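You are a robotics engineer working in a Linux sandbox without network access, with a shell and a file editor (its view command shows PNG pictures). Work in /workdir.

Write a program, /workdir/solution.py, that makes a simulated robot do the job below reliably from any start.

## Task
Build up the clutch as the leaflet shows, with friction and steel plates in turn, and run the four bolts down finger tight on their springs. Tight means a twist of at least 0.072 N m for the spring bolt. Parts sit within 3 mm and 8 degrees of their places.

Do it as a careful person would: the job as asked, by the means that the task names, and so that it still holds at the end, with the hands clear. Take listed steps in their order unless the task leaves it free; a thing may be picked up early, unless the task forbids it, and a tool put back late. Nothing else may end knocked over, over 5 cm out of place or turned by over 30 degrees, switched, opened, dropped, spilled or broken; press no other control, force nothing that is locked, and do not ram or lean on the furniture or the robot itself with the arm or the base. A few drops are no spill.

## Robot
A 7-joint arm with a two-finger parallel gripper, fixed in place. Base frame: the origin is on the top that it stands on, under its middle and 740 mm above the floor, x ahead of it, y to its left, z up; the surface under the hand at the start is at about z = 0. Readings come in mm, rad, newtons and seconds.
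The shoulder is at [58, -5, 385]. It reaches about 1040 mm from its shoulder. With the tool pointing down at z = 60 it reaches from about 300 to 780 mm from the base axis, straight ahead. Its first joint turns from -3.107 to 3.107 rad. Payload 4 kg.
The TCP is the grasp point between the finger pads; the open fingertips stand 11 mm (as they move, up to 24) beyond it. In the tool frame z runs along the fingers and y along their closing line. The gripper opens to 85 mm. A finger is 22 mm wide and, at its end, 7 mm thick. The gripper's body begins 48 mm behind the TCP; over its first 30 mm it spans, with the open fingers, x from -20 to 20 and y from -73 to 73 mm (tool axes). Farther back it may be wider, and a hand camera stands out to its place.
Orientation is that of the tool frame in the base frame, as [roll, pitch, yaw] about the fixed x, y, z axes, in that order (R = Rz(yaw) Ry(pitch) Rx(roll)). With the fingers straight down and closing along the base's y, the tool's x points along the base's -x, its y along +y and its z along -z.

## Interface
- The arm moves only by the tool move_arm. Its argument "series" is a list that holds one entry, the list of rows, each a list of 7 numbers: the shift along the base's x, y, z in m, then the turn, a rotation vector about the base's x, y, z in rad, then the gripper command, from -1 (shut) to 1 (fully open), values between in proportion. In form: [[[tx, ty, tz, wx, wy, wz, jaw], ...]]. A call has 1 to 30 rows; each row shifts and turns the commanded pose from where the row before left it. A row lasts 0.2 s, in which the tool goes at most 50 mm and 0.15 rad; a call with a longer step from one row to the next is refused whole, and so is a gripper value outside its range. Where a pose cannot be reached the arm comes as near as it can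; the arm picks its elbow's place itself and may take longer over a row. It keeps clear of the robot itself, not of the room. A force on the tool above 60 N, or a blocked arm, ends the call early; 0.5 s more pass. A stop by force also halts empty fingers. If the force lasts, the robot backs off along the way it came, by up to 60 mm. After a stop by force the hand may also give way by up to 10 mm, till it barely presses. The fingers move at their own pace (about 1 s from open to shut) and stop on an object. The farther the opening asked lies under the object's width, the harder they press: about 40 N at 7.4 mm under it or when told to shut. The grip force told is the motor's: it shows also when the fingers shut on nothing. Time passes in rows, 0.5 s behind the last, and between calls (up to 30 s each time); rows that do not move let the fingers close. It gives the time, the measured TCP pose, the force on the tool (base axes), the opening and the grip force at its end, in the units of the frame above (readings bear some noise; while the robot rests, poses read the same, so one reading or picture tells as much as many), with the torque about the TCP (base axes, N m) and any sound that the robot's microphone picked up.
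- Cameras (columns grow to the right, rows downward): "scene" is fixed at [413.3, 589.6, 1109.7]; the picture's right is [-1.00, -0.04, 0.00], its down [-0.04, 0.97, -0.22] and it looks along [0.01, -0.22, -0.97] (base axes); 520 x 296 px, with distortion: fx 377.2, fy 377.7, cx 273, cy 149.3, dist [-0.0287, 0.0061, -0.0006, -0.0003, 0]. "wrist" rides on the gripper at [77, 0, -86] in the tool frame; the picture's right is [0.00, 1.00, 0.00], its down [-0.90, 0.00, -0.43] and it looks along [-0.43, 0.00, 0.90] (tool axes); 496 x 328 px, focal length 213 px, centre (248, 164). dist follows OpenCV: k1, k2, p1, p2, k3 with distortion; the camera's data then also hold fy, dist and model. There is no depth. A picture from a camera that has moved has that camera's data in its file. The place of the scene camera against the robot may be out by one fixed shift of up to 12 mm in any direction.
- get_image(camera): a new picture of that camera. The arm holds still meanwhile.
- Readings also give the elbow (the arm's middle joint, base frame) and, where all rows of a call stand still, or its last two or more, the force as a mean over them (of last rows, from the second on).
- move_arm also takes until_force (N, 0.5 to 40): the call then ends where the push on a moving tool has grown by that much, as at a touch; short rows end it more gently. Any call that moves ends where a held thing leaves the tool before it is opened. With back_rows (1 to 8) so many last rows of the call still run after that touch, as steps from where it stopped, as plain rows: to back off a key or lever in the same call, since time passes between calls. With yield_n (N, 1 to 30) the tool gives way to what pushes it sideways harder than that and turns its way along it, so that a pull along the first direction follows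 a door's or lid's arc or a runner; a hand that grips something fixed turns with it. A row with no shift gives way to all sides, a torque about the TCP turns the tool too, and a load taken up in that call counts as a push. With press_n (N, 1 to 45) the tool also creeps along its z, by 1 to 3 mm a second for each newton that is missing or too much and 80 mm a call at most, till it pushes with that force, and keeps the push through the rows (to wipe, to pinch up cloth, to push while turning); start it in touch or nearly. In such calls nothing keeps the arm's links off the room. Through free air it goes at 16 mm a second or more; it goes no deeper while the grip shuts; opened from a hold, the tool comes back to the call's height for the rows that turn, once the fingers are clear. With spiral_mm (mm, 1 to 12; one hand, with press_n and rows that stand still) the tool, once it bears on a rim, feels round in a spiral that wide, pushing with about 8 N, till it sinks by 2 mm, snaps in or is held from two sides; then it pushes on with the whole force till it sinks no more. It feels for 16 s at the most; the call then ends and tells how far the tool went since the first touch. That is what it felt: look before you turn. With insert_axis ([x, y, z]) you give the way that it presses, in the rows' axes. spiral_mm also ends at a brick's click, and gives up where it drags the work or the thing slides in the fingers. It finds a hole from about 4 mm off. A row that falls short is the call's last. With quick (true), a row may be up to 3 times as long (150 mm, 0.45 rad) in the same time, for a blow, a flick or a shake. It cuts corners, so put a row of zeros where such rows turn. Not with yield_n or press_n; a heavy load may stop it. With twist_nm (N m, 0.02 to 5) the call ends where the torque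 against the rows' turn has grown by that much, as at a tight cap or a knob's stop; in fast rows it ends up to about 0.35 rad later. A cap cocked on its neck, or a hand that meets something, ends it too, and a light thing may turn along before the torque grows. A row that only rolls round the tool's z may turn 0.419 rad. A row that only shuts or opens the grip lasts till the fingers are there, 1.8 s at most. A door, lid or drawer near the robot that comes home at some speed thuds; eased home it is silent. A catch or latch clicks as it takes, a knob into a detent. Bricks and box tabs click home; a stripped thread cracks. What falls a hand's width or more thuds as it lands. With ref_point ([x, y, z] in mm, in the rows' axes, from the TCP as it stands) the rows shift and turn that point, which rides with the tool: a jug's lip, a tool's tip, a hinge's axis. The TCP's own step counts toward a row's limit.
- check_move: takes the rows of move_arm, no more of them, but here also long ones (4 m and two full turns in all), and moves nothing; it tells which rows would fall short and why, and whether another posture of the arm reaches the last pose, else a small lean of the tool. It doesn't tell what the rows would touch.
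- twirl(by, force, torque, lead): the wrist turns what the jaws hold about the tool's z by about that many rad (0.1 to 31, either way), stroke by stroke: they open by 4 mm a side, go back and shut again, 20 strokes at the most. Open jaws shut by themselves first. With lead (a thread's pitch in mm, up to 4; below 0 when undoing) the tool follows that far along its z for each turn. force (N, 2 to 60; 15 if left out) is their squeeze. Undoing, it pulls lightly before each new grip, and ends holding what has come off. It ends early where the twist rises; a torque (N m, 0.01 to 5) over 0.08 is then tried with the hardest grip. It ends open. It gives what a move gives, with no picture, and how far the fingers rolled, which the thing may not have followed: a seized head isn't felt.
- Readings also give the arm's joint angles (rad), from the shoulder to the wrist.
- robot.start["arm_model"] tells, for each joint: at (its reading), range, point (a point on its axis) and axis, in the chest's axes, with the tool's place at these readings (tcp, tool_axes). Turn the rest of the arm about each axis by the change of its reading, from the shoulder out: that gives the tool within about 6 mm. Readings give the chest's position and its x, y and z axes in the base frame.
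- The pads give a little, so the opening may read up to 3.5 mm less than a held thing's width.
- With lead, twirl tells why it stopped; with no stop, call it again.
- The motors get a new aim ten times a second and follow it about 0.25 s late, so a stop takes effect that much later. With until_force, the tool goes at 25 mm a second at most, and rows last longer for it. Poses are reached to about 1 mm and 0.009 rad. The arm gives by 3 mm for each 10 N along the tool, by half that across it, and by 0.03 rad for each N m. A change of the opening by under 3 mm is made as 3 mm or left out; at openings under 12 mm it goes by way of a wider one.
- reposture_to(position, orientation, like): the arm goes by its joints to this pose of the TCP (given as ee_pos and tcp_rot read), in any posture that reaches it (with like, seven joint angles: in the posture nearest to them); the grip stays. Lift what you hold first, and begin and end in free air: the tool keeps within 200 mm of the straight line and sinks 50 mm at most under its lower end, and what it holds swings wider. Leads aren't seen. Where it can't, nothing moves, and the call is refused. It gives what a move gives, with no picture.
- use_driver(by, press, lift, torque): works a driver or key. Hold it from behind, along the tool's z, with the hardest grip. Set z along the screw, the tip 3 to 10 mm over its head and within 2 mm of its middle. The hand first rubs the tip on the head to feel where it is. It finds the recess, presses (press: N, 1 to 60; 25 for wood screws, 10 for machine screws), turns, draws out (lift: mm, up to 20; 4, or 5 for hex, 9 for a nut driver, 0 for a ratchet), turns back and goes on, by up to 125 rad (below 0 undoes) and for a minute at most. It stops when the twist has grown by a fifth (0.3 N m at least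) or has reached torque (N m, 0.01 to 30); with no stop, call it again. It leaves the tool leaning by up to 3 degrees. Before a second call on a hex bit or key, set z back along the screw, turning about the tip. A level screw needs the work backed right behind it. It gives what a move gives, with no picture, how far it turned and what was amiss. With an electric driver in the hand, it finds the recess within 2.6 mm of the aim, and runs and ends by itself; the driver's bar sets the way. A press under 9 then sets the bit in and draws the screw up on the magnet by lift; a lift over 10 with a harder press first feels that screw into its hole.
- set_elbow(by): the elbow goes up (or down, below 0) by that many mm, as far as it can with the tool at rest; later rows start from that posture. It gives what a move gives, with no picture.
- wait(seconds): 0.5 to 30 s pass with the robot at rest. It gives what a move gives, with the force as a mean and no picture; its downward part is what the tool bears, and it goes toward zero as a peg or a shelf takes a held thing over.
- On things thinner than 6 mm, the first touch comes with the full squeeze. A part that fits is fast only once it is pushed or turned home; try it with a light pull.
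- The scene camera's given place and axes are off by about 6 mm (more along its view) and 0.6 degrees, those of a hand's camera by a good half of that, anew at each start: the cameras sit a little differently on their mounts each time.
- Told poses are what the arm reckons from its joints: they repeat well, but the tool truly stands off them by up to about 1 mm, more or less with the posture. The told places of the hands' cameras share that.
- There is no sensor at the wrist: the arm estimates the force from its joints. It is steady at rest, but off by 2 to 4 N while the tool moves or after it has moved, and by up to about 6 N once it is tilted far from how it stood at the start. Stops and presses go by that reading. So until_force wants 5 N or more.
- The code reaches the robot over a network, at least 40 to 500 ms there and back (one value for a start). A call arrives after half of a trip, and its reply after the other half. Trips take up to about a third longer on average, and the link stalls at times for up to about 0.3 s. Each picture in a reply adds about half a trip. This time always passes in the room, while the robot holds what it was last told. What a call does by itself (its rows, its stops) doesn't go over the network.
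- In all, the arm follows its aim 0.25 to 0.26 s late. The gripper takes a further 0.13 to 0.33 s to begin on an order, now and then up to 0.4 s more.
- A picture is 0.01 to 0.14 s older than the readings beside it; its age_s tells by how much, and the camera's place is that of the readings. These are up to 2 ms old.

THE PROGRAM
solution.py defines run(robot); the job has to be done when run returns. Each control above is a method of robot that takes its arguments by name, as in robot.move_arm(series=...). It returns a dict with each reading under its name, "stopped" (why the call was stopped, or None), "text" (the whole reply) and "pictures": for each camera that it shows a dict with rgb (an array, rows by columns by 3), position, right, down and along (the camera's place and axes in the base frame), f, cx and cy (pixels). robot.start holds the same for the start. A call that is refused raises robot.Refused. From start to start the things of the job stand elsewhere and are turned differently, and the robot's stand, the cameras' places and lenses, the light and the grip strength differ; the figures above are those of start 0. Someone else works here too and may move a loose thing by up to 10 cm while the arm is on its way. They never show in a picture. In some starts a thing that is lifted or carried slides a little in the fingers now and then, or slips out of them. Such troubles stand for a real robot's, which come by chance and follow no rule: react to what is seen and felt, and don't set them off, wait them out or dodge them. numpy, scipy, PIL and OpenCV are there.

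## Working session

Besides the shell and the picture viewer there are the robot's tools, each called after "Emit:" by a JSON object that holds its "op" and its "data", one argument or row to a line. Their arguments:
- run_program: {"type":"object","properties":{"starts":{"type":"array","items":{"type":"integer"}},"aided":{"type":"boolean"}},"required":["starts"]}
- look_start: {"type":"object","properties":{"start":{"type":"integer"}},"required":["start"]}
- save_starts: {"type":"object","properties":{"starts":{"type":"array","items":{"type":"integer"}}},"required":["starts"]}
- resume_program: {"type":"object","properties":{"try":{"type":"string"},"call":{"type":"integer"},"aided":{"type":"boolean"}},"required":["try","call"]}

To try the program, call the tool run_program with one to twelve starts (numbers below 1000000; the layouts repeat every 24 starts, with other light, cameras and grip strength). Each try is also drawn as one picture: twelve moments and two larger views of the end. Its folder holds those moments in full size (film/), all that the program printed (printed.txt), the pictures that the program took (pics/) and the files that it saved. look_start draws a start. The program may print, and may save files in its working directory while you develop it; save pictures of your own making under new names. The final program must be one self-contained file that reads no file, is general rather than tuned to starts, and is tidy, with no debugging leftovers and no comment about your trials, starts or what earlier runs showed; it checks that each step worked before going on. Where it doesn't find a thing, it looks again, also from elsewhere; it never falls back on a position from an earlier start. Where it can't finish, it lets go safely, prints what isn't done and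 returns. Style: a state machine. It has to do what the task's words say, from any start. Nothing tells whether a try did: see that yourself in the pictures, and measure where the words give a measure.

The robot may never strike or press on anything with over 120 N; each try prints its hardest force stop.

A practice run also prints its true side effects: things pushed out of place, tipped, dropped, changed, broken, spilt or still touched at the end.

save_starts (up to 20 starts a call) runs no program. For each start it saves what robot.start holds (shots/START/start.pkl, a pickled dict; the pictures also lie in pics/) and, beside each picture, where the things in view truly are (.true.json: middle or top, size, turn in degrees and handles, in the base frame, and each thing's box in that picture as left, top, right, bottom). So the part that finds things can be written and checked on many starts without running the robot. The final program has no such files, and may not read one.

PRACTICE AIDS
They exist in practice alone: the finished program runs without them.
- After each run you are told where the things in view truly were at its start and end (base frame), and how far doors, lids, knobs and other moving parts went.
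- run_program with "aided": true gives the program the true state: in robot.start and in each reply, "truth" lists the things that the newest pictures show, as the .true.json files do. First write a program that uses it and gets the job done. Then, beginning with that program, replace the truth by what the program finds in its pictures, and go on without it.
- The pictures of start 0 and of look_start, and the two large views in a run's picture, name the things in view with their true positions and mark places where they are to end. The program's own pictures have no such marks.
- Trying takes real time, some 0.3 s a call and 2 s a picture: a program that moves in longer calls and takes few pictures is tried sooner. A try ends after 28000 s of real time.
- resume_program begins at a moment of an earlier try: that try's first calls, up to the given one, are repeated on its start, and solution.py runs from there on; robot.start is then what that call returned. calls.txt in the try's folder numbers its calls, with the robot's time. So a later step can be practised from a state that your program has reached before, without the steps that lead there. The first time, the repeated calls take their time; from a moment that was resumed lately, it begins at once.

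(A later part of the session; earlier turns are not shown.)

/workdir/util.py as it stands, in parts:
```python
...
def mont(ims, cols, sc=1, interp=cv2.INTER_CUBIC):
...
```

View /workdir/v/a.png

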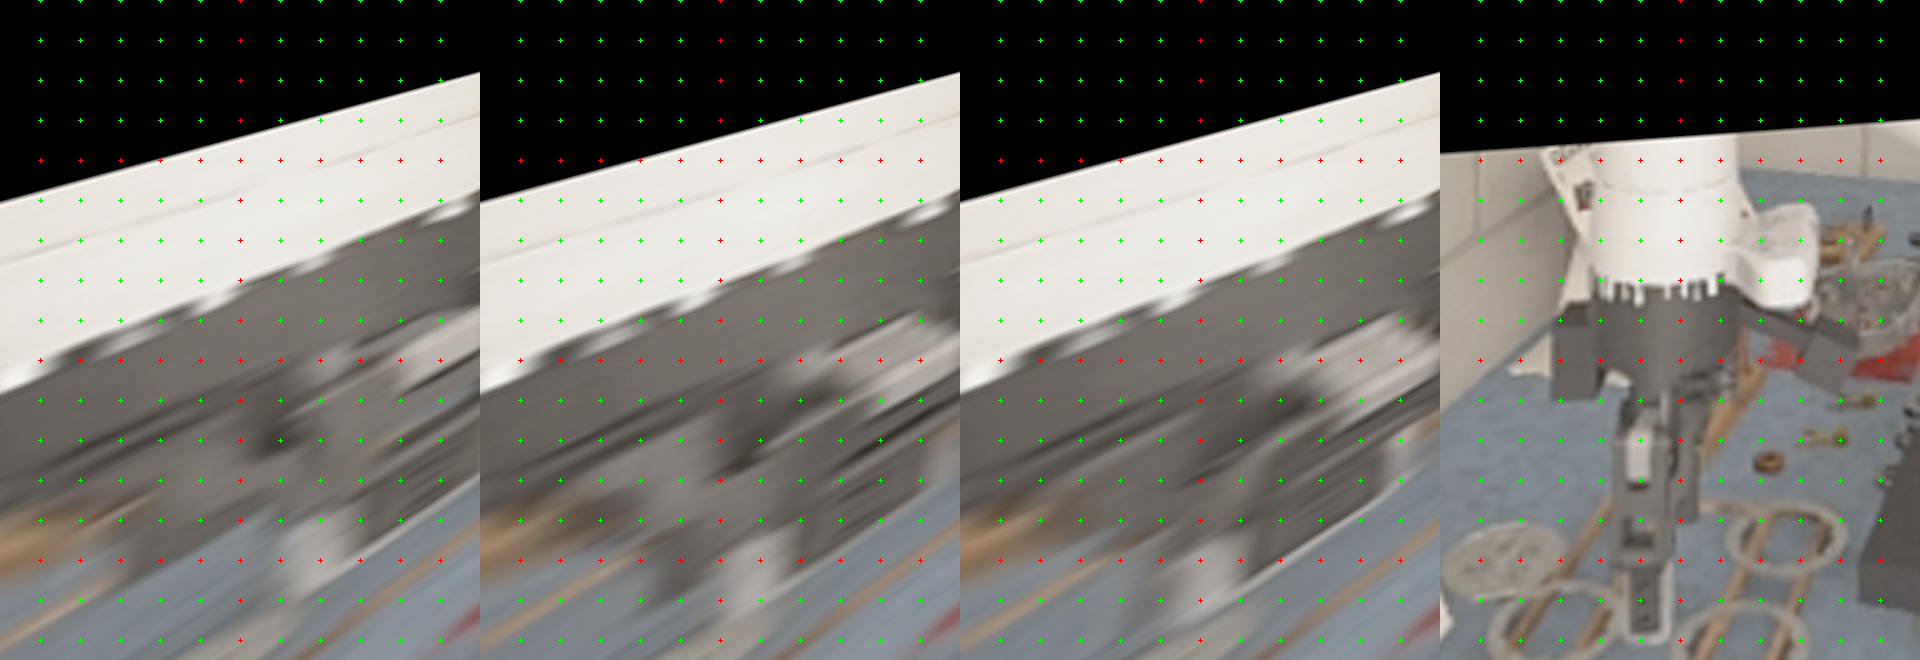

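```bash
cd /workdir
mkdir -p src; cat > src/a_base.py <<'E'
"""Builds up the clutch: seven plates, pressure plate, bearing, pin, springs and bolts.

The hand camera is calibrated on the clutch basket, every part is found by fitting its known
shape to pictures, and a state machine takes each part through find, pick, fit and check.
Lengths are in mm and angles in rad, in the robot's base frame unless said otherwise.
"""
import itertools
from dataclasses import dataclass, field

import cv2
import numpy as np
from scipy import ndimage, optimize
from scipy.spatial.transform import Rotation

PI = np.pi
UP = np.array([0.0, 0.0, 1.0])


class Trouble(Exception):
    """A step did not work; the state machine recovers and tries again."""


class Dropped(Trouble):
    """The held part has left the fingers."""


# ---------------------------------------------------------------------------------------------
# Geometry
# ---------------------------------------------------------------------------------------------

def vec(*values):
    return np.array(values, float)


def unit(v):
    return v / (np.linalg.norm(v, axis=-1, keepdims=True) + 1e-12)


def wrap(angle, period=2 * PI):
    return (angle + period / 2) % period - period / 2


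def heading(angle):
    return np.stack([np.cos(angle), np.sin(angle), np.zeros_like(angle, float)], -1)


def bearing_of(v):
    return np.arctan2(v[..., 1], v[..., 0])


def flat_distance(a, b):
    return np.linalg.norm((np.asarray(a)[..., :2] - np.asarray(b)[..., :2]), axis=-1)


def rot(rotvec):
    return Rotation.from_rotvec(rotvec).as_matrix()


def rotvec_of(matrix):
    return Rotation.from_matrix(matrix).as_rotvec()


def rot_z(angle):
    c, s = np.cos(angle), np.sin(angle)
    return np.array([[c, -s, 0], [s, c, 0], [0, 0, 1.0]])


def rot_y(angle):
    c, s = np.cos(angle), np.sin(angle)
    return np.array([[c, 0, s], [0, 1.0, 0], [-s, 0, c]])


def swing(a, b):
    """The shortest rotation that takes direction a to direction b."""
    axis = np.cross(a, b)
    if np.linalg.norm(axis) < 1e-9:
        return np.eye(3) if a @ b > 0 else rot(PI * unit(np.cross(a, [0.6, 0.8, 0.1])))
    return rot(unit(axis) * np.arctan2(np.linalg.norm(axis), a @ b))


def tool_down(yaw):
    """Fingers straight down, with the hand camera looking toward the bearing yaw."""
    return rot_z(yaw) @ np.diag([-1.0, 1.0, -1.0])


@dataclass
class Pose:
    p: np.ndarray
    R: np.ndarray = field(default_factory=lambda: np.eye(3))

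    def __call__(self, points):
        return np.asarray(points, float) @ self.R.T + self.p

    def __matmul__(self, other):
        return Pose(self(other.p), self.R @ other.R)

    def local(self, points):
        return (np.asarray(points, float) - self.p) @ self.R

    def shifted(self, by):
        return Pose(self.p + by, self.R)

    def turned(self, angle):
        """Turned about its own z."""
        return Pose(self.p, self.R @ rot_z(angle))

    @property
    def inverse(self):
        return Pose(-self.R.T @ self.p, self.R.T)

    @property
    def axis(self):
        return self.R[:, 2]

    @property
    def tilt(self):
        return float(np.arccos(np.clip(self.R[2, 2], -1, 1)))

    @property
    def yaw(self):
        return float(np.arctan2(self.R[1, 0] - self.R[0, 1], self.R[0, 0] + self.R[1, 1]))


def level(x, y, z=0.0, yaw=0.0):
    return Pose(vec(x, y, z), rot_z(yaw))


@dataclass
class Box:
    pose: Pose
    half: tuple

    def distance(self, points):
        d = np.abs(self.pose.local(points)) - self.half
        return np.linalg.norm(np.maximum(d, 0), axis=-1) + np.minimum(d.max(-1), 0)


@dataclass
class Tube:
    """A cylinder about its pose's z, from low to high, hollow if it has a bore."""
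    pose: Pose
    radius: float
    low: float
    high: float
    bore: float = -1e3

    def distance(self, points):
        q = self.pose.local(points)
        r = np.hypot(q[..., 0], q[..., 1])
        a = np.maximum(r - self.radius, self.bore - r)
        b = np.maximum(q[..., 2] - self.high, self.low - q[..., 2])
        return np.hypot(np.maximum(a, 0), np.maximum(b, 0)) + np.minimum(np.maximum(a, b), 0)


def clearance(solids, points, radii=0.0, table=True):
    """The least gap between balls and the solids, taken over the points' last axis."""
    gap = points[..., 2] if table else np.full(points.shape[:-1], 1e3)
    for solid in solids:
        gap = np.minimum(gap, solid.distance(points))
    return (gap - radii).min(-1)


E
cat > src/b_arm.py <<'E'
# ---------------------------------------------------------------------------------------------
# The arm and its hand
# ---------------------------------------------------------------------------------------------

SHOULDER = vec(60, 0, 385)
UPPER_ARM, FOREARM, WRIST = 420.8, 314.3, 309.5
JOINT_LOW = vec(-2.9, -2.1, -2.9, 0.28, -2.75, -1.88, -2.8)
JOINT_HIGH = vec(2.9, 2.1, 2.9, 2.42, 2.75, 1.88, 2.8)
STEP_MM, STEP_RAD = 1.0, np.radians(0.5)          # the arm takes its orders in these steps
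STAND = [Box(level(15, 47, 82), (108, 176, 22)), Tube(level(15, 0), 112, 0, 70),
         Tube(level(60, 0), 50, 0, 300), Tube(level(-55, 172), 28, 0, 1200)]
BODY_BALLS = np.array(
    [(0, 0, -72, 33), (0, 0, -105, 42), (0, 0, -140, 44), (0, 0, -180, 44), (0, 0, -225, 46),
     (0, 0, -270, 48), (0, 0, -310, 54), (79, 0, -102, 23), (52, 0, -122, 18),
     (-42, 0, -95, 20), (-42, 0, -120, 20), (52, -28, -152, 28), (52, 28, -152, 28)], float)


def finger_reach(opening):
    """How far the fingertips stand beyond the TCP."""
    return float(np.interp(opening, [12, 25, 42, 64, 85], [24.2, 23.9, 22.1, 17.8, 11.0]))


def finger_points(opening):
    """Points on the skin of both fingers, in the tool frame."""
    tip = finger_reach(opening)
    points = []
    for back in (0, 1.5, 4, 7, 10, 14, 18, 22, 26, 30, 34, 38):
        thick = np.interp(back, [0, 9, 12, 38], [7, 7, 10.5, 14])
        wide = 11 if back > 2 else 10 if back else 8.5
        points += [(x, side * (opening / 2 + y), tip - back) for x in np.linspace(-wide, wide, 7)
                   for y in (0, thick / 2, thick) for side in (-1, 1)]
    return np.array(points)


def hand_balls(opening):
    """Balls (x, y, z, radius) that cover the hand behind the finger pads."""
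    root, half = finger_reach(opening) - 38, opening / 2
    links = [(x, side * y, z, 10) for x in (-8, 8) for side in (-1, 1) for y, z in
             ((half + 9, root - 4), (half + 21, root - 2), (half / 2 + 12, root - 22),
              (half / 2 + 34, root - 18), (half / 2 + 43, -50), (half / 3 + 30, -62))]
    return np.vstack([links, BODY_BALLS])


def posture(pose, swivel=0.0):
    """Both sets of joint angles that reach a pose with the elbow swung aside by swivel."""
    line = pose.p - WRIST * pose.axis - SHOULDER
    span = np.linalg.norm(line)
    if not 200 < span < UPPER_ARM + FOREARM - 1:
        return []
    along = line / span
    above = unit(UP - along * along[2])
    side = vec(along[1], -along[0], 0) / np.hypot(along[0], along[1])
    foot = (span ** 2 + UPPER_ARM ** 2 - FOREARM ** 2) / (2 * span)
    elbow = foot * along + np.sqrt(UPPER_ARM ** 2 - foot ** 2) * (
        np.cos(swivel) * above + np.sin(swivel) * side)
    q1, q2 = np.arctan2(elbow[1], elbow[0]), np.arccos(elbow[2] / UPPER_ARM)
    frame = rot_z(q1) @ rot_y(q2)
    fore = (line - elbow) @ frame / FOREARM
    q3, q4 = -np.arctan2(fore[1], fore[0]), np.arccos(np.clip(fore[2], -1, 1))
    m = (frame @ rot_z(-q3) @ rot_y(q4)).T @ pose.R
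    q5, q6 = -np.arctan2(m[1, 2], m[0, 2]), np.arccos(np.clip(m[2, 2], -1, 1))
    q7 = PI - np.arctan2(m[2, 1], -m[2, 0])
    return [wrap(vec(q1, q2, q3, q4, q5, q6, q7)),
            wrap(vec(q1, q2, q3, q4, q5 + PI, -q6, q7 + PI))]


def postures(pose):
    """Usable joint angles for a pose, each with a cost for how awkward it is, best first."""
    found = []
    for swivel in (0.0, -0.35, 0.35, -0.7, 0.7):
        for q in posture(pose, swivel):
            room = np.minimum(q - JOINT_LOW, JOINT_HIGH - q)
            if room.min() > 0:
                cost = (abs(swivel) + 0.1 * abs(q[4]) + 2 * max(0, 0.25 - abs(q[5]))
                        + 1.5 * np.maximum(0, vec(0.2, 0.2, 0.2, 0.12, 0.6, 0.2, 0.6) - room).sum())
                found.append((cost, q))
    return sorted(found, key=lambda item: item[0])


class Arm:
    """Moves the hand, keeps the latest readings and plans paths round known solids."""

    def __init__(self, robot):
        self.robot = robot
        self.reading = robot.start
        self.jaw = min(1.0, self.opening / 42.5 - 1)
        self.load = None                     # balls that cover the held part, in the tool frame
        self.solids = lambda: STAND
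        model = robot.start["arm_model"]
        chest = Pose(vec(*robot.start["chest position"]), np.array(robot.start["chest axes"]).T)
        self.rest = vec(*model["at"])
        self.pivots = chest(model["point"])
        self.axes = unit(np.array(model["axis"]) @ chest.R.T)
        self.rest_pose = self.pose

    @property
    def pose(self):
        return Pose(vec(*self.reading["ee_pos"]),
                    Rotation.from_euler("xyz", self.reading["tcp_rot"]).as_matrix())

    @property
    def joints(self):
        return vec(*self.reading["joint angles"])

    @property
    def opening(self):
        return float(self.reading["grip_width"])

    @property
    def force(self):
        return vec(*self.reading["contact_force"])

    @property
    def stopped(self):
        return self.reading["stopped"] or ""

    def call(self, control, **arguments):
        try:
            self.reading = getattr(self.robot, control)(**arguments)
        except self.robot.Refused as refusal:
            raise Trouble(f"{control} was refused: {refusal}") from refusal
        if self.load is not None and "held thing left" in self.stopped:
            self.load = None
            raise Dropped("the part slipped out of the fingers")
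        return self.reading

    # -- planning

    def forward(self, joints):
        """TCP places, tool axes, elbows and wrists for rows of joint angles."""
        R, t, marks = np.eye(3), np.zeros(3), []
        for k, (pivot, axis) in enumerate(zip(self.pivots, self.axes)):
            marks.append(R @ pivot + t)
            R = R @ rot(np.outer(joints[:, k] - self.rest[k], axis))
            t = marks[-1] - R @ pivot
        return R @ self.rest_pose.p + t, R @ self.rest_pose.R, marks[3], marks[5]

    def refine(self, q, pose):
        """Moves joint angles of the ideal arm onto the real one's for the same pose."""
        for _ in range(4):
            p, R, _, _ = self.forward(np.vstack([q, q + 1e-4 * np.eye(7)]))
            miss = np.hstack([p - pose.p, 300 * rotvec_of(R @ pose.R.T)])
            slope = (miss[1:] - miss[0]).T / 1e-4
            q = q - slope.T @ np.linalg.solve(slope @ slope.T + 100 * np.eye(6), miss[0])
        return q

    def link_gap(self, joints, solids):
        _, _, elbow, wrist = self.forward(np.atleast_2d(joints))
        share = np.linspace(0, 1, 8)[:, None, None]
        balls = np.concatenate([elbow + share[:6] * (SHOULDER - elbow),
                                elbow + share * (wrist - elbow)])
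        return clearance(solids, balls.reshape(-1, 3), 52.0)

    def path_gap(self, start, end, solids):
        """The least gap to the solids on the straight way between two sets of joint angles."""
        path = np.linspace(start, end, 3 + int(np.abs(end - start).max() / 0.04))[1:]
        p, R, _, _ = self.forward(path)
        tip, half = finger_reach(self.opening), self.opening / 2
        balls = [hand_balls(self.opening),
                 [(0, side * (half + 4), tip - back, 13) for side in (-1, 1) for back in (7, 25)]]
        balls = np.vstack(balls + ([] if self.load is None else [self.load]))
        points = p[:, None] + np.einsum("nij,kj->nki", R, balls[:, :3])
        return min(clearance(solids, points, balls[:, 3]).min(), self.link_gap(path, solids))

    def choose(self, pose, solids, near):
        """The cost and joint angles of the best posture for a pose, or None."""
        ranked = sorted(((cost + 0.12 * np.abs(q - near).max(), q) for cost, q in postures(pose)),
                        key=lambda item: item[0])
        return next(((cost, q) for cost, q in ranked if self.link_gap(q, solids) > 12), None)

    def raised(self, pose, height, solids, near):
        """A pose and its joint angles above the given one, drawn in or out to be in reach."""
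        outward = unit((pose.p - SHOULDER) * [1, 1, 0])
        for shift in (0, -50, 50, -100, 100, -180):
            via = pose.shifted(UP * max(0, height - pose.p[2]) + shift * outward)
            options = [q for _, q in postures(via) if self.link_gap(q, solids) > 12]
            if options:
                q = min(options, key=lambda q: np.abs(q - near).sum())
                return via, self.refine(q, via)
        return None

    def routes(self, pose, goal, solids):
        """Lists of (pose, joint angles) that lead to a pose, the more direct ones first."""
        end = (pose, goal)
        yield [end]
        for height in (190, 260, 340, 420):
            first = self.raised(self.pose, height, solids, self.joints)
            last = self.raised(pose, height, solids, goal)
            if first and last:
                middle = (first[1] + last[1]) / 2
                p, R, _, _ = self.forward(middle[None])
                between = self.raised(Pose(p[0], R[0]), height, solids, middle)
                yield from ([last, end], [first, end], [first, last, end])
                if between:
                    yield [first, between, last, end]

    # -- moving

    def travel(self, pose):
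        """Goes to a pose in free air by the joints, clear of all that is known."""
        solids = self.solids()
        best = self.choose(pose, solids, self.joints)
        if best is None:
            raise Trouble("a pose is out of reach")
        goal = self.refine(best[1], pose)
        needed = min(22.0, *(self.path_gap(q, q, solids) - 4 for q in (self.joints, goal)))
        for route in self.routes(pose, goal, solids):
            marks = [self.joints] + [q for _, q in route]
            if all(self.path_gap(a, b, solids) > needed for a, b in zip(marks, marks[1:])):
                for a, b in zip(marks, marks[1:]):
                    self.follow(a, b, pose if b is goal else None)
                return
        raise Trouble("no clear way to a pose")

    def follow(self, start, end, pose):
        """Runs the joints from start to end, in pieces that keep the tool near a straight line."""
        p, R, _, _ = self.forward(np.linspace(start, end, 9))
        chord = np.linspace(p[0], p[-1], 9)
        if (np.linalg.norm(p - chord, axis=1).max() > 150
                or p[:, 2].min() < min(p[0, 2], p[-1, 2]) - 35):
            self.follow(start, (start + end) / 2, None)
            self.follow((start + end) / 2, end, pose)
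            return
        pose = pose or Pose(p[-1], R[-1])
        self.call("reposture_to", position=pose.p.tolist(), like=end.tolist(),
                  orientation=Rotation.from_matrix(pose.R).as_euler("xyz").tolist())
        if self.stopped or np.linalg.norm(self.pose.p - pose.p) > 15:
            raise Trouble(f"the arm did not arrive: {self.stopped}")

    def rows_to(self, pose, pace):
        """Rows of whole steps along the straight line to a pose, pace mm each at most."""
        shift, turn = pose.p - self.pose.p, rotvec_of(pose.R @ self.pose.R.T)
        count = int(np.ceil(max(1, np.linalg.norm(shift) / pace, np.linalg.norm(turn) / 0.13)))
        steps = np.r_[[STEP_MM] * 3, [STEP_RAD] * 3]
        marks = np.round(np.outer(np.arange(count + 1) / count, np.r_[shift, turn]) / steps) * steps
        return [[*(row[:3] / 1000), *row[3:], self.jaw] for row in np.diff(marks, axis=0)]

    def line(self, pose, pace=35.0, touch=None):
        """Goes straight to a pose. With touch it stops at that force and tells if it did."""
        rows = self.rows_to(pose, pace)
        extra = {} if touch is None else {"until_force": touch}
        for k in range(0, len(rows), 30):
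            self.call("move_arm", series=[rows[k:k + 30]], **extra)
            if self.stopped:
                if touch is None:
                    raise Trouble(f"a move was stopped: {self.stopped}")
                return True
        if np.linalg.norm(self.pose.p - pose.p) > 8:
            raise Trouble("a move fell short")
        return False

    def settle(self, pose, pace=35.0):
        """Goes straight to a pose and trims the last step off the error."""
        for _ in range(3):
            rows = self.rows_to(pose, pace)
            self.call("move_arm", series=[rows + [[0, 0, 0, 0, 0, 0, self.jaw]]])
            if self.stopped:
                raise Trouble(f"a move was stopped: {self.stopped}")
            if (np.abs(self.pose.p - pose.p).max() < 0.7 * STEP_MM
                    and np.abs(rotvec_of(pose.R @ self.pose.R.T)).max() < 0.8 * STEP_RAD):
                return

    def lift(self, height, pace=35.0):
        self.line(self.pose.shifted(UP * height), pace)

    def set_jaws(self, opening):
        self.jaw = float(np.clip(opening / 42.5 - 1, -1, 1))
        self.call("move_arm", series=[[[0, 0, 0, 0, 0, 0, self.jaw]]])


E
python3 - <<'E'
import pickle,numpy as np
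exec(open('src/a_base.py').read()+open('src/b_arm.py').read())
class R: pass
for s in (0,1,2,10):
    r=R(); r.start=pickle.load(open(f'shots/{s}/start.pkl','rb')); a=Arm(r)
    print(a.joints, a.forward(a.joints[None])[0],a.pose.p)
    for c,q in postures(a.pose)[:2]:
        q2=a.refine(q,a.pose); print('  ',round(c,2),q.round(2),(a.forward(q[None])[0]-a.pose.p).round(1),q2.round(2),(a.forward(q2[None])[0]-a.pose.p).round(1))
E
```

```text
[-0.29   0.616 -0.777  1.546  0.457  1.168  2.564] [[527.87823542  87.68430664 300.80190602]] [528.2  87.9 300.9]
   1.05 [-0.44  0.71 -1.1   1.57  0.66  1.27  2.39] [[-10.5  -1.4   7.2]] [-0.42  0.74 -1.08  1.54  0.67  1.27  2.39] [[-0. -0. -0.]]
   1.06 [-0.21  0.55 -0.63  1.57  0.35  1.13  2.65] [[-6.7  0.3  3.7]] [-0.21  0.57 -0.62  1.55  0.36  1.13  2.65] [[-0. -0. -0.]]
[ 0.932  0.475  0.133  1.367 -0.063  1.302  2.344] [[386.79368991 373.82611523 365.70145935]] [386.5 373.8 365.5]
   0.13 [0.85 0.48 0.   1.36 0.   1.3  2.29] [[-1.1  1.  -0.3]] [ 0.85  0.48  0.    1.36 -0.    1.3   2.29] [[-0. -0. -0.]]
   0.38 [ 0.49  0.54 -0.62  1.36  0.31  1.34  2.03] [[-5.4 -3.9  3.5]] [ 0.49  0.55 -0.61  1.35  0.32  1.34  2.04] [[-0. -0. -0.]]
[-0.841  0.539  0.077  1.456 -0.045  1.147 -2.215] [[ 378.63749838 -389.81151479  307.05210351]] [ 378.6 -390.2  306.9]
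   0.08 [-0.89  0.54 -0.    1.45 -0.    1.15 -2.25] [[ 1.   0.7 -0.2]] [-0.89  0.54  0.    1.45 -0.    1.15 -2.25] [[-0.  0. -0.]]
   0.38 [-0.54  0.6   0.59  1.45 -0.34  1.19 -1.97] [[ 4.6 -4.  -4.2]] [-0.53  0.58  0.59  1.47 -0.34  1.19 -1.97] [[-0.  0. -0.]]
[ 1.648  0.517 -0.403  1.538  0.216  1.131  1.047] [[-98.65178254 448.80395077 309.57655772]] [-98.6 449.2 309.8]
   0.0 [ 1.91  0.48  0.    1.55 -0.    1.11  1.23] [[-1.4 -0.5 -0.3]] [ 1.91  0.48  0.    1.55 -0.    1.11  1.23] [[-0. -0.  0.]]
   0.38 [ 1.51  0.55 -0.63  1.55  0.34  1.16  0.93] [[ 0.7 -6.8  3.6]] [ 1.51  0.56 -0.63  1.53  0.35  1.16  0.93] [[ 0. -0. -0.]]
```

```bash
cd /workdir; cat > src/c_vision.py <<'E'
# ---------------------------------------------------------------------------------------------
# Pictures and the fitting of outlines
# ---------------------------------------------------------------------------------------------

NO_SHIFT = Pose(np.zeros(3))
CAMERA_ON_TOOL = Pose(vec(77, 0, -86), np.array([[0, -0.902, -0.432], [1, 0, 0], [0, -0.432, 0.902]]))


def ramp(values, low, high):
    return np.clip((values - low) / (high - low), 0, 1).astype(np.float32)


def sample(image, uv):
    """Bilinear samples of an image; zero outside it."""
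    flat = np.clip(uv.reshape(-1, 2), -1e4, 1e4).astype(np.float32)
    count = len(flat)
    flat = np.resize(flat, (-(-count // 512), 512, 2))
    values = cv2.remap(image, flat, None, cv2.INTER_LINEAR)
    return values.reshape(-1, *image.shape[2:])[:count].reshape(uv.shape[:-1] + image.shape[2:])


class Picture:
    """A picture with its camera. Those of the hand camera know the tool's pose and opening."""

    def __init__(self, data, mount=NO_SHIFT, tool=None, opening=None, mat=None):
        self.rgb = np.asarray(data["rgb"], np.float32)
        u, _, vt = np.linalg.svd(np.stack([data["right"], data["down"], data["along"]], 1))
        self.told = Pose(vec(*data["position"]), u @ vt)
        self.camera = self.told @ mount
        self.focal = vec(data["f"], data.get("fy", data["f"]))
        self.centre = vec(data["cx"], data["cy"])
        self.dist = vec(*data["dist"]) if data.get("dist") is not None else np.zeros(5)
        self.tool, self.opening = tool, opening
        self.smooth = cv2.GaussianBlur(self.rgb, (0, 0), 0.6)
        self.free = np.ones(self.rgb.shape[:2], np.float32)
        self.free[:2], self.free[-2:], self.free[:, :2], self.free[:, -2:] = 0, 0, 0, 0
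        if tool is not None:
            self.mask_hand()
        self.set_mat(vec(100, 100, 100) if mat is None else mat)

    def set_mat(self, mat):
        """Colours are judged as log ratios to the colour of the bench mat."""
        tone = np.log((self.smooth + 6) / (mat + 6)).astype(np.float32)
        self.red = tone[..., 0] - tone[..., 1]
        self.yellow = tone[..., 1] - tone[..., 2]
        self.warm = tone[..., 0] - tone[..., 2]
        self.bright = tone[..., 1]

    def mask_hand(self):
        fingers, links = finger_points(self.opening), hand_balls(self.opening)[:-len(BODY_BALLS)]
        links = (links[:, None, :3] + 10 * np.vstack([np.eye(3), -np.eye(3)])).reshape(-1, 3)
        hand = np.zeros(self.free.shape, np.uint8)
        for points, side in itertools.product((fingers, links), (-1, 1)):
            self.fill(hand, self.tool(points[side * points[:, 1] >= 0]))
        self.fill(hand, self.tool(list(itertools.product((-20, 20), (-40, 40), (-48, -60)))))
        self.free[cv2.dilate(hand, np.ones((3, 3))) > 0] = 0

    def fill(self, mask, points, value=1):
        """Paints the convex hull of some points into a mask."""
        uv = self.project(points)
        uv = np.round(16 * uv[np.abs(uv).max(1) < 5e3]).astype(np.int32)
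        if len(uv) > 2:
            cv2.fillConvexPoly(mask, cv2.convexHull(uv), value, shift=4)

    def project(self, points):
        q = self.camera.local(points)
        xy = q[..., :2] / np.maximum(q[..., 2:], 1e-3)
        if self.dist.any():
            k1, k2, p1, p2, k3 = self.dist
            x, y = xy[..., 0], xy[..., 1]
            r2 = np.minimum(x * x + y * y, 2.5)
            gain = 1 + r2 * (k1 + r2 * (k2 + r2 * k3))
            xy = np.stack([x * gain + 2 * p1 * x * y + p2 * (r2 + 2 * x * x),
                           y * gain + p1 * (r2 + 2 * y * y) + 2 * p2 * x * y], -1)
        return self.centre + self.focal * xy

    def at(self, image, points):
        return sample(image, self.project(points))

    def sees(self, points, solids=()):
        """Which points are in the picture and hidden by neither the hand nor the solids."""
        points = np.asarray(points, float)
        seen = self.at(self.free, points) > 0.99
        if solids:
            steps = np.r_[1.5:30:2.0, 30:130:5.0][:, None]
            way = points[..., None, :] + steps * unit(self.camera.p - points)[..., None, :]
            seen &= clearance(solids, way, table=False) > -0.3
        return seen

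    def find_edges(self, points, tangents, reach):
        """For points of an outline: picture normals, the offsets of the nearest edges, validity."""
        uv = self.project(points)
        along = unit(self.project(points + 0.1 * tangents) - uv)
        normal = np.stack([-along[:, 1], along[:, 0]], 1)
        offsets = np.arange(-reach - 0.5, reach + 0.51, 0.25)
        profile = sample(self.smooth, uv[:, None] + offsets[:, None] * normal[:, None])
        slope = np.linalg.norm(profile[:, 4:] - profile[:, :-4], axis=-1)
        offsets = offsets[2:-2]
        best = (slope * np.exp(-0.5 * (offsets / reach) ** 2)).argmax(1)
        peak = slope[np.arange(len(best)), best]
        near = np.abs(offsets - offsets[best][:, None]) <= 1
        weight = np.maximum(slope - 0.6 * peak[:, None], 0) * near
        offset = (weight * offsets).sum(1) / (weight.sum(1) + 1e-9)
        return normal, offset, (best > 0) & (best < len(offsets) - 1) & (peak > 6)

    def edge_strength(self, points, tangents):
        """How plainly an edge runs through each point along its tangent, from 0 to 1."""
        uv = self.project(points)
        along = 0.7 * unit(self.project(points + 0.1 * tangents) - uv)
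        across = np.stack([-along[..., 1], along[..., 0]], -1)
        slopes = [np.linalg.norm(sample(self.smooth, uv + d) - sample(self.smooth, uv - d), axis=-1)
                  for d in (across, along)]
        slope = np.maximum(slopes[0] - slopes[1], 0)
        return slope / (slope + 15) * (sample(self.free, uv) > 0.99)


class Grid:
    """A level square of cells onto which pictures are laid."""

    def __init__(self, centre, half, cell, height):
        self.cell = cell
        ticks = np.arange(-int(half / cell), int(half / cell) + 1) * cell
        x, y = np.meshgrid(centre[0] + ticks, centre[1] + ticks)
        self.points = np.stack([x, y, np.full_like(x, height)], -1)

    def mosaic(self, pictures, feature):
        """A feature of the pictures on the grid, nearer cameras counting more, and where seen."""
        total, weight = 0.0, 0.0
        for picture in pictures:
            uv = picture.project(self.points)
            span = np.linalg.norm(self.points - picture.camera.p, axis=-1)
            share = (sample(picture.free, uv) > 0.99) * (300 / span) ** 10
            total, weight = total + share * sample(feature(picture), uv), weight + share
        return (total / (weight + 1e-12)).astype(np.float32), weight > 0

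    def matches(self, image, template, radius, yaws, count, apart):
        """The best places of a template as (score, level pose).

        The template maps x and y to a list of (region, weight); the score is the weighted sum of
        the image's means over the regions.
        """
        ticks = np.arange(-int(radius / self.cell), int(radius / self.cell) + 1) * self.cell
        x, y = np.meshgrid(ticks, ticks)
        best, turn = np.full(image.shape, -9.0), np.zeros(image.shape)
        for yaw in yaws:
            c, s = np.cos(yaw), np.sin(yaw)
            kernel = sum(weight * region / region.sum()
                         for region, weight in template(c * x + s * y, c * y - s * x))
            score = cv2.filter2D(image, -1, kernel.astype(np.float32),
                                 borderType=cv2.BORDER_CONSTANT)
            turn[score > best] = yaw
            best = np.maximum(best, score)
        found = []
        for _ in range(count):
            k = np.unravel_index(best.argmax(), best.shape)
            found.append((float(best[k]), level(*self.points[k], turn[k])))
            best[flat_distance(self.points, self.points[k]) < apart] = -9
        return found


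@dataclass
class Outline:
    """Edge points of a shape. Where the wall under an edge faces the camera, its foot counts."""
    points: np.ndarray
    tangents: np.ndarray
    walls: np.ndarray                        # outward normals times the wall's height

    def __add__(self, other):
        return Outline(np.vstack([self.points, other.points]),
                       np.vstack([self.tangents, other.tangents]),
                       np.vstack([self.walls, other.walls]))

    def moved(self, pose):
        return Outline(pose(self.points), self.tangents @ pose.R.T, self.walls @ pose.R.T)

    def repeated(self, count):
        copies = [self.moved(level(0, 0, 0, 2 * PI * k / count)) for k in range(count)]
        return sum(copies[1:], copies[0])

    def seen_from(self, pose, eye):
        """The points and tangents in the base frame, and how far each can be trusted."""
        sight = unit(pose.local(eye) - self.points)
        facing = (self.walls * sight).sum(1)
        points = self.points - np.outer((facing > 0) * np.linalg.norm(self.walls, axis=1), UP)
        return pose(points), self.tangents @ pose.R.T, np.where(facing > 0.3, 0.4, 1.0)


def arc(radius, z, count, start=0.0, end=2 * PI, wall=0.0, centre=(0, 0)):
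    """Edge points on a circle; wall is the height under it, below zero for a bore."""
    angles = start + (end - start) * (np.arange(count) + 0.5) / count
    return Outline(radius * heading(angles) + [*centre, z], heading(angles + PI / 2),
                   wall * heading(angles))


def stroke(start, end, count, wall=0.0):
    """Edge points on a level line whose wall is on its right."""
    start, end = vec(*start), vec(*end)
    along = np.tile(unit(end - start), (count, 1))
    points = start + np.outer((np.arange(count) + 0.5) / count, end - start)
    return Outline(points, along, wall * np.cross(along, UP))


def rectangle(half_x, half_y, z, count, wall=0.0):
    sides = (stroke((half_x, -half_y, z), (half_x, half_y, z), count, wall)
             + stroke((half_x, half_y, z), (-half_x, half_y, z), count, wall))
    return sides.repeated(2)


def fit_outline(pictures, outline, pose, spread, reaches, hiders=lambda pose: (), mount=None):
    """Moves an outline onto the edges in the pictures; returns its pose and the share that fits.

    spread tells how far the pose may be off: three shifts and three turns, in base axes.
    With a mount, the hand camera's error is fitted too, and returned as a third value.
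    """
    first, share = pose, 0.0
    prior = 1 / np.r_[spread, [] if mount is None else [5, 5, 8, 0.012, 0.012, 0.012]]
    for reach in reaches:
        rows, misses, weights, looked = [], [], [], 0
        for picture in pictures:
            points, tangents, trust = outline.seen_from(pose, picture.camera.p)
            seen = picture.sees(points, hiders(pose))
            if seen.sum() < 3:
                continue
            looked += seen.sum()
            normal, offset, valid = picture.find_edges(points[seen], tangents[seen], reach)
            points, normal = points[seen][valid], normal[valid] * picture.focal
            q = picture.camera.local(points)
            pull = np.c_[normal, -(normal * q[:, :2]).sum(1) / q[:, 2]] / q[:, 2:]
            push = pull @ picture.camera.R.T
            columns = [push, np.cross(points - pose.p, push)]
            rows.append(np.hstack(columns + ([] if mount is None else [-pull, -np.cross(q, pull)])))
            misses.append(offset[valid])
            weights.append(trust[seen][valid])
        if not looked:
            break
        rows, misses, weights = np.vstack(rows), np.concatenate(misses), np.concatenate(weights)
        drift = np.r_[pose.p - first.p, rotvec_of(pose.R @ first.R.T)]
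        if mount is not None:
            drift = np.r_[drift, mount.p, rotvec_of(mount.R)]
        step = np.zeros(len(prior))
        for scale in (0.6 * reach, 0.4 * reach, 0.25 * reach, 0.25 * reach):
            w = weights / (1 + ((misses - rows @ step) / scale) ** 2) ** 2
            step = np.linalg.solve((rows.T * w) @ rows + np.diag(prior ** 2),
                                   (rows.T * w) @ misses - prior ** 2 * drift)
        pose = Pose(pose.p + step[:3], rot(step[3:6]) @ pose.R)
        share = float((np.abs(misses - rows @ step) < 0.7).sum() / looked)
        if mount is not None:
            mount = mount @ Pose(step[6:9], rot(step[9:]))
            for picture in pictures:
                picture.camera = picture.told @ mount
    return (pose, share) if mount is None else (pose, share, mount)


E
cat > src/d_shapes.py <<'E'
# ---------------------------------------------------------------------------------------------
# The fixed things: basket, leaflet, spring block and plate rests
# ---------------------------------------------------------------------------------------------

BASE_HALF, BASE_TOP = (78.0, 72.0), 7.0
FLANGE_TOP, HUB_TOP, RIM_TOP, POST_TOP = 41.8, 57.7, 67.0, 85.9
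POSTS = [vec(x * 19.85, y * 19.85, POST_TOP) for x, y in ((1, 1), (-1, -1), (-1, 1), (1, -1))]
POST_HOLES = arc(3.06, POST_TOP, 16, centre=POSTS[0][:2]).repeated(4)
BASE_OUTLINE = rectangle(*BASE_HALF, BASE_TOP, 24, wall=BASE_TOP)
RIM_OUTLINE = (arc(58.9, RIM_TOP, 5, 0.2, PI / 4 - 0.2)
               + arc(61.5, RIM_TOP, 5, 0.2, PI / 4 - 0.2)).repeated(8)
BASKET_OUTLINE = (POST_HOLES + BASE_OUTLINE + RIM_OUTLINE + arc(37.9, HUB_TOP, 40)
                  + arc(6.7, 52.3, 16))
LEVEL = (1e-3, 1e-5, 1e-5)                   # spread of height and tilt for things that lie level


def basket_hiders(pose):
    return [Tube(pose, 74, 9, 20), Tube(pose, 61, 0, RIM_TOP - 1, 59),
            Tube(pose, 41, 0, HUB_TOP - 1, 38.5)] + [
        Tube(pose @ level(*post[:2]), 5.5, 0, POST_TOP - 1) for post in POSTS]


def basket_template(x, y):
    inside = (np.abs(x) < BASE_HALF[0]) & (np.abs(y) < BASE_HALF[1])
    around = (np.abs(x) < BASE_HALF[0] + 15) & (np.abs(y) < BASE_HALF[1] + 15)
    r = np.hypot(x, y)
    return [(inside & (r > 77), 1.0), (around & ~inside, -1.5), (r < 50, -1.0)]


def redness(picture):
    return ramp(picture.red, 0.7, 0.95)


def spot_baskets(picture):
    """Rough poses of what may be the basket on its red base, the likeliest first."""
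    grid = Grid((100, 0), 800, 4.0, BASE_TOP)
    red, _ = grid.mosaic([picture], redness)
    found = grid.matches(red, basket_template, 130, np.radians(np.arange(0, 180, 6)), 6, 120)
    ranked = []
    for score, pose in found:
        around = pose(125 * heading(np.linspace(0, 2 * PI, 60)))
        on_mat = (picture.at(picture.warm, around) < -0.05).mean()
        if score > 0.08 and 250 < flat_distance(pose.p, SHOULDER) < 700:
            ranked.append((score * (0.2 + on_mat), level(*pose.p[:2], 0, pose.yaw)))
    return [pose for _, pose in sorted(ranked, key=lambda item: -item[0])]


def locate_basket(picture, near):
    """The basket's pose in a picture from above, or None."""
    grid = Grid(near, 220, 2.0, BASE_TOP)
    red, _ = grid.mosaic([picture], redness)
    score, rough = grid.matches(red, basket_template, 130, np.radians(np.arange(0, 180, 3)), 1, 1)[0]
    fits = [fit_outline([picture], BASE_OUTLINE, level(*rough.p[:2], 0, rough.yaw + turn),
                        (10, 10, 8, *LEVEL[1:], 0.1), (4, 3, 2, 1.5), basket_hiders)
            for turn in (0, PI / 2)]
    pose, share = max(fits, key=lambda fit: fit[1])
    return level(*pose.p[:2], 0, pose.yaw) if score > 0.3 and share > 0.45 else None


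def mat_colour(picture, basket):
    """The colour of the bench mat: the middle of the bluer half of what lies round the basket."""
    points = Grid(basket.p, 260, 6.0, 0).points.reshape(-1, 3)
    colours = picture.at(picture.smooth, points[picture.sees(points)])
    blue = np.log((colours[:, 2] + 6) / (colours[:, 0] + 6))
    return np.median(colours[blue > np.median(blue)], axis=0)


E
cat > src/f_eyes.py <<'E'
# ---------------------------------------------------------------------------------------------
# Looking
# ---------------------------------------------------------------------------------------------

class Eyes:
    """Aims the hand camera and takes pictures."""

    def __init__(self, arm):
        self.arm = arm
        self.mount = NO_SHIFT                # where the hand camera is, from where it is told to be
        self.mat = None

    def scene(self):
        return Picture(self.arm.robot.get_image(camera="scene")["pictures"]["scene"])

    def snap(self):
        data = self.arm.robot.get_image(camera="wrist")["pictures"]["wrist"]
        picture = Picture(data, self.mount, self.arm.pose, self.arm.opening, self.mat)
        return picture

    @staticmethod
    def aim(target, distance, yaw, slant, row=-0.12):
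        """The tool's pose for a view toward yaw, slant off the vertical, target above the middle."""
        R = rot_z(yaw) @ rot_y(0.447 - slant + row) @ tool_down(0)
        sight = heading(yaw) * np.sin(slant) - UP * np.cos(slant)
        return Pose(target - distance * sight - R @ CAMERA_ON_TOOL.p, R)

    def look(self, target, distance, slant=0.2, yaw=None, hiders=()):
        """Takes a picture of a place, from as near to the wished view as the arm can get."""
        arm, solids, views = self.arm, self.arm.solids(), []
        yaws = np.arange(16) * PI / 8 + (yaw or 0.0)
        for way, lean, span in itertools.product(yaws, (-0.3, -0.1, 0.1, 0.3, 0.5, 0.7, 0.9),
                                                 (1.0, 1.25)):
            pose = self.aim(target, span * distance, way, lean)
            cost = 1.5 * abs(abs(lean) - slant) + 0.3 * (lean < 0) + 3 * (span - 1)
            cost += 0 if yaw is None else abs(wrap(way - yaw))
            cost += 0.1 * np.linalg.norm(rotvec_of(pose.R @ arm.pose.R.T))
            views.append((cost, pose))
        balls = np.vstack([hand_balls(arm.opening), np.c_[finger_points(arm.opening)[::9],
                                                         np.zeros(56)]])
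        ranked = []
        for cost, pose in sorted(views, key=lambda view: view[0]):
            if len(ranked) >= 3 and cost > min(item[0] for item in ranked):
                break
            if clearance(solids, pose(balls[:, :3]), balls[:, 3]) < 14:
                continue
            way = np.linspace(target, pose(CAMERA_ON_TOOL.p), 30)[3:]
            best = arm.choose(pose, solids, arm.joints)
            if best and clearance(list(hiders) + STAND, way, table=False) > 8:
                ranked.append((cost + 0.5 * best[0], pose))
        for _, pose in sorted(ranked, key=lambda item: item[0])[:3]:
            try:
                arm.travel(pose)
            except NoWay:
                continue
            return self.snap()
        raise NoWay("no view of a place")


E
python3 - <<'E'
s=open('src/a_base.py').read()
s=s.replace('''class Dropped(Trouble):''','''class NoWay(Trouble):
    """The arm cannot get there; nothing has moved."""


class Dropped(Trouble):''')
open('src/a_base.py','w').write(s)
s=open('src/b_arm.py').read()
s=s.replace('raise Trouble("a pose is out of reach")','raise NoWay("a pose is out of reach")').replace('raise Trouble("no clear way to a pose")','raise NoWay("no clear way to a pose")')
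open('src/b_arm.py','w').write(s)
E
cat > build.py <<'E'
import sys,glob
src=''.join(open(f).read() for f in sorted(glob.glob('/workdir/src/*.py')))
for extra in sys.argv[1:]: src+='\n'+open(extra).read()
open('/workdir/solution.py','w').write(src.rstrip()+'\n'); compile(src,'s','exec')
E
cat > lib.py <<'E'
import glob,pickle,json,time
for _f in sorted(glob.glob('/workdir/src/*.py')): exec(compile(open(_f).read(),_f,'exec'))
from util import mont
def start(s): return pickle.load(open(f'/workdir/shots/{s}/start.pkl','rb'))
def show(pic,pts=None,sc=2,box=None,mask=False,col=(0,255,0)):
    im=pic.rgb.copy()
    if mask: im[...,0]+=60*(1-pic.free)
    im=cv2.resize(np.clip(im,0,255).astype(np.uint8)[...,::-1],None,fx=sc,fy=sc,interpolation=cv2.INTER_CUBIC)
    if pts is not None:
        uv=(pic.project(pts)+.5)*sc-.5
        for u,v in uv:
            if 0<=u<im.shape[1]-1 and 0<=v<im.shape[0]-1: im[int(round(v)),int(round(u))]=col; im[int(round(v)),int(round(u))+(sc>1)-(u>im.shape[1]-3)]=col
        if box:
            m=np.median(uv,0).astype(int); im=cv2.getRectSubPix(im,(2*box,2*box),(float(m[0]),float(m[1])))
    return im
def lab(im,t): cv2.putText(im,str(t),(3,14),0,.45,(0,255,255),1); return im
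E
python3 - <<'E'
from lib import *
ims=[]
for s in range(24):
    d=start(s); p=Picture(d['pictures']['scene']); t=time.time(); c=spot_baskets(p)
    print(s,[(x.p[:2].round().tolist(),round(np.degrees(x.yaw))) for x in c],round(time.time()-t,1))
    ims.append(lab(show(p,c[0](BASE_OUTLINE.points),1,box=70) if c else np.zeros((140,140,3),np.uint8),s))
cv2.imwrite('v/a.png',mont(ims,8))
E
```

```text
0 [([384.0, 220.0], 0), ([416.0, 336.0], 72), ([260.0, 244.0], 162), ([512.0, 244.0], 18)] 0.5
1 [([328.0, 456.0], 90), ([212.0, 424.0], 18), ([304.0, 328.0], 72), ([260.0, 588.0], 138)] 0.5
2 [([340.0, -328.0], 0), ([-440.0, -292.0], 84), ([372.0, -212.0], 72), ([-320.0, -300.0], 0), ([424.0, -456.0], 150), ([-416.0, -164.0], 72)] 0.5
3 [([552.0, 4.0], 42), ([484.0, 104.0], 120), ([624.0, 108.0], 60), ([412.0, -44.0], 0)] 0.5
4 [([376.0, 392.0], 0), ([248.0, 368.0], 12), ([344.0, 512.0], 108), ([296.0, 256.0], 36)] 0.5
5 [([396.0, 432.0], 90), ([276.0, 456.0], 168), ([372.0, 556.0], 108), ([400.0, -220.0], 66), ([368.0, -376.0], 90), ([312.0, 304.0], 30)] 0.5
6 [([380.0, 428.0], 90), ([368.0, -356.0], 6), ([264.0, 460.0], 162), ([356.0, 556.0], 108), ([224.0, -268.0], 0), ([504.0, -384.0], 6)] 0.5
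7 [([404.0, 376.0], 0), ([428.0, 256.0], 102), ([532.0, 352.0], 162), ([280.0, 352.0], 18)] 0.4
8 [([560.0, -8.0], 42), ([452.0, -80.0], 30), ([600.0, -156.0], 90), ([408.0, 32.0], 6)] 0.5
9 [([484.0, 56.0], 54), ([412.0, -44.0], 54), ([324.0, 56.0], 30), ([620.0, 28.0], 144)] 0.5
10 [([384.0, 292.0], 90), ([264.0, 272.0], 12), ([360.0, 416.0], 108), ([320.0, 156.0], 42), ([508.0, 392.0], 60)] 0.5
11 [([212.0, -396.0], 0), ([252.0, 388.0], 90), ([252.0, 260.0], 90), ([396.0, 316.0], 132), ([288.0, -532.0], 138), ([132.0, 268.0], 0)] 0.5
12 [([460.0, 20.0], 132), ([388.0, 120.0], 120), ([-128.0, -528.0], 144), ([600.0, 36.0], 36), ([-12.0, -444.0], 12)] 0.4
13 [([272.0, -436.0], 0), ([132.0, -428.0], 0), ([324.0, 444.0], 96), ([200.0, 476.0], 162), ([296.0, 576.0], 108), ([272.0, -316.0], 0)] 0.4
14 [([528.0, -20.0], 132), ([636.0, -124.0], 150), ([692.0, -16.0], 156)] 0.4
15 [([372.0, 276.0], 90), ([256.0, 308.0], 162), ([356.0, -520.0], 0), ([352.0, -396.0], 90), ([188.0, -512.0], 144), ([352.0, 396.0], 108)] 0.5
16 [([-396.0, -320.0], 0), ([392.0, -388.0], 84), ([-404.0, -192.0], 84), ([420.0, -260.0], 78), ([-264.0, -340.0], 0), ([-368.0, -476.0], 108)] 0.5
17 [([376.0, 356.0], 0), ([328.0, -424.0], 0), ([340.0, -300.0], 90), ([240.0, 432.0], 126), ([192.0, -444.0], 174), ([464.0, -416.0], 6)] 0.5
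18 [([604.0, 76.0], 42), ([540.0, 180.0], 120), ([28.0, -472.0], 144), ([680.0, 180.0], 60), ([756.0, 56.0], 18), ([140.0, -536.0], 156)] 0.5
19 [([568.0, 48.0], 48), ([-20.0, -476.0], 42), ([512.0, 156.0], 114), ([84.0, -396.0], 48), ([-116.0, -392.0], 126), ([96.0, -596.0], 156)] 0.5
20 [([280.0, 220.0], 0), ([256.0, 340.0], 102), ([404.0, 244.0], 18), ([156.0, 244.0], 162)] 0.4
21 [([540.0, 4.0], 132), ([464.0, 100.0], 126), ([604.0, 108.0], 60), ([380.0, -8.0], 162), ([692.0, 4.0], 24)] 0.5
22 [([500.0, 44.0], 42), ([424.0, -60.0], 60), ([352.0, 88.0], 0), ([564.0, -60.0], 120), ([648.0, 36.0], 156)] 0.4
23 [([360.0, 332.0], 90), ([244.0, 364.0], 162), ([312.0, -448.0], 174), ([384.0, 460.0], 90), ([324.0, -328.0], 90), ([172.0, -476.0], 174)] 0.4
```

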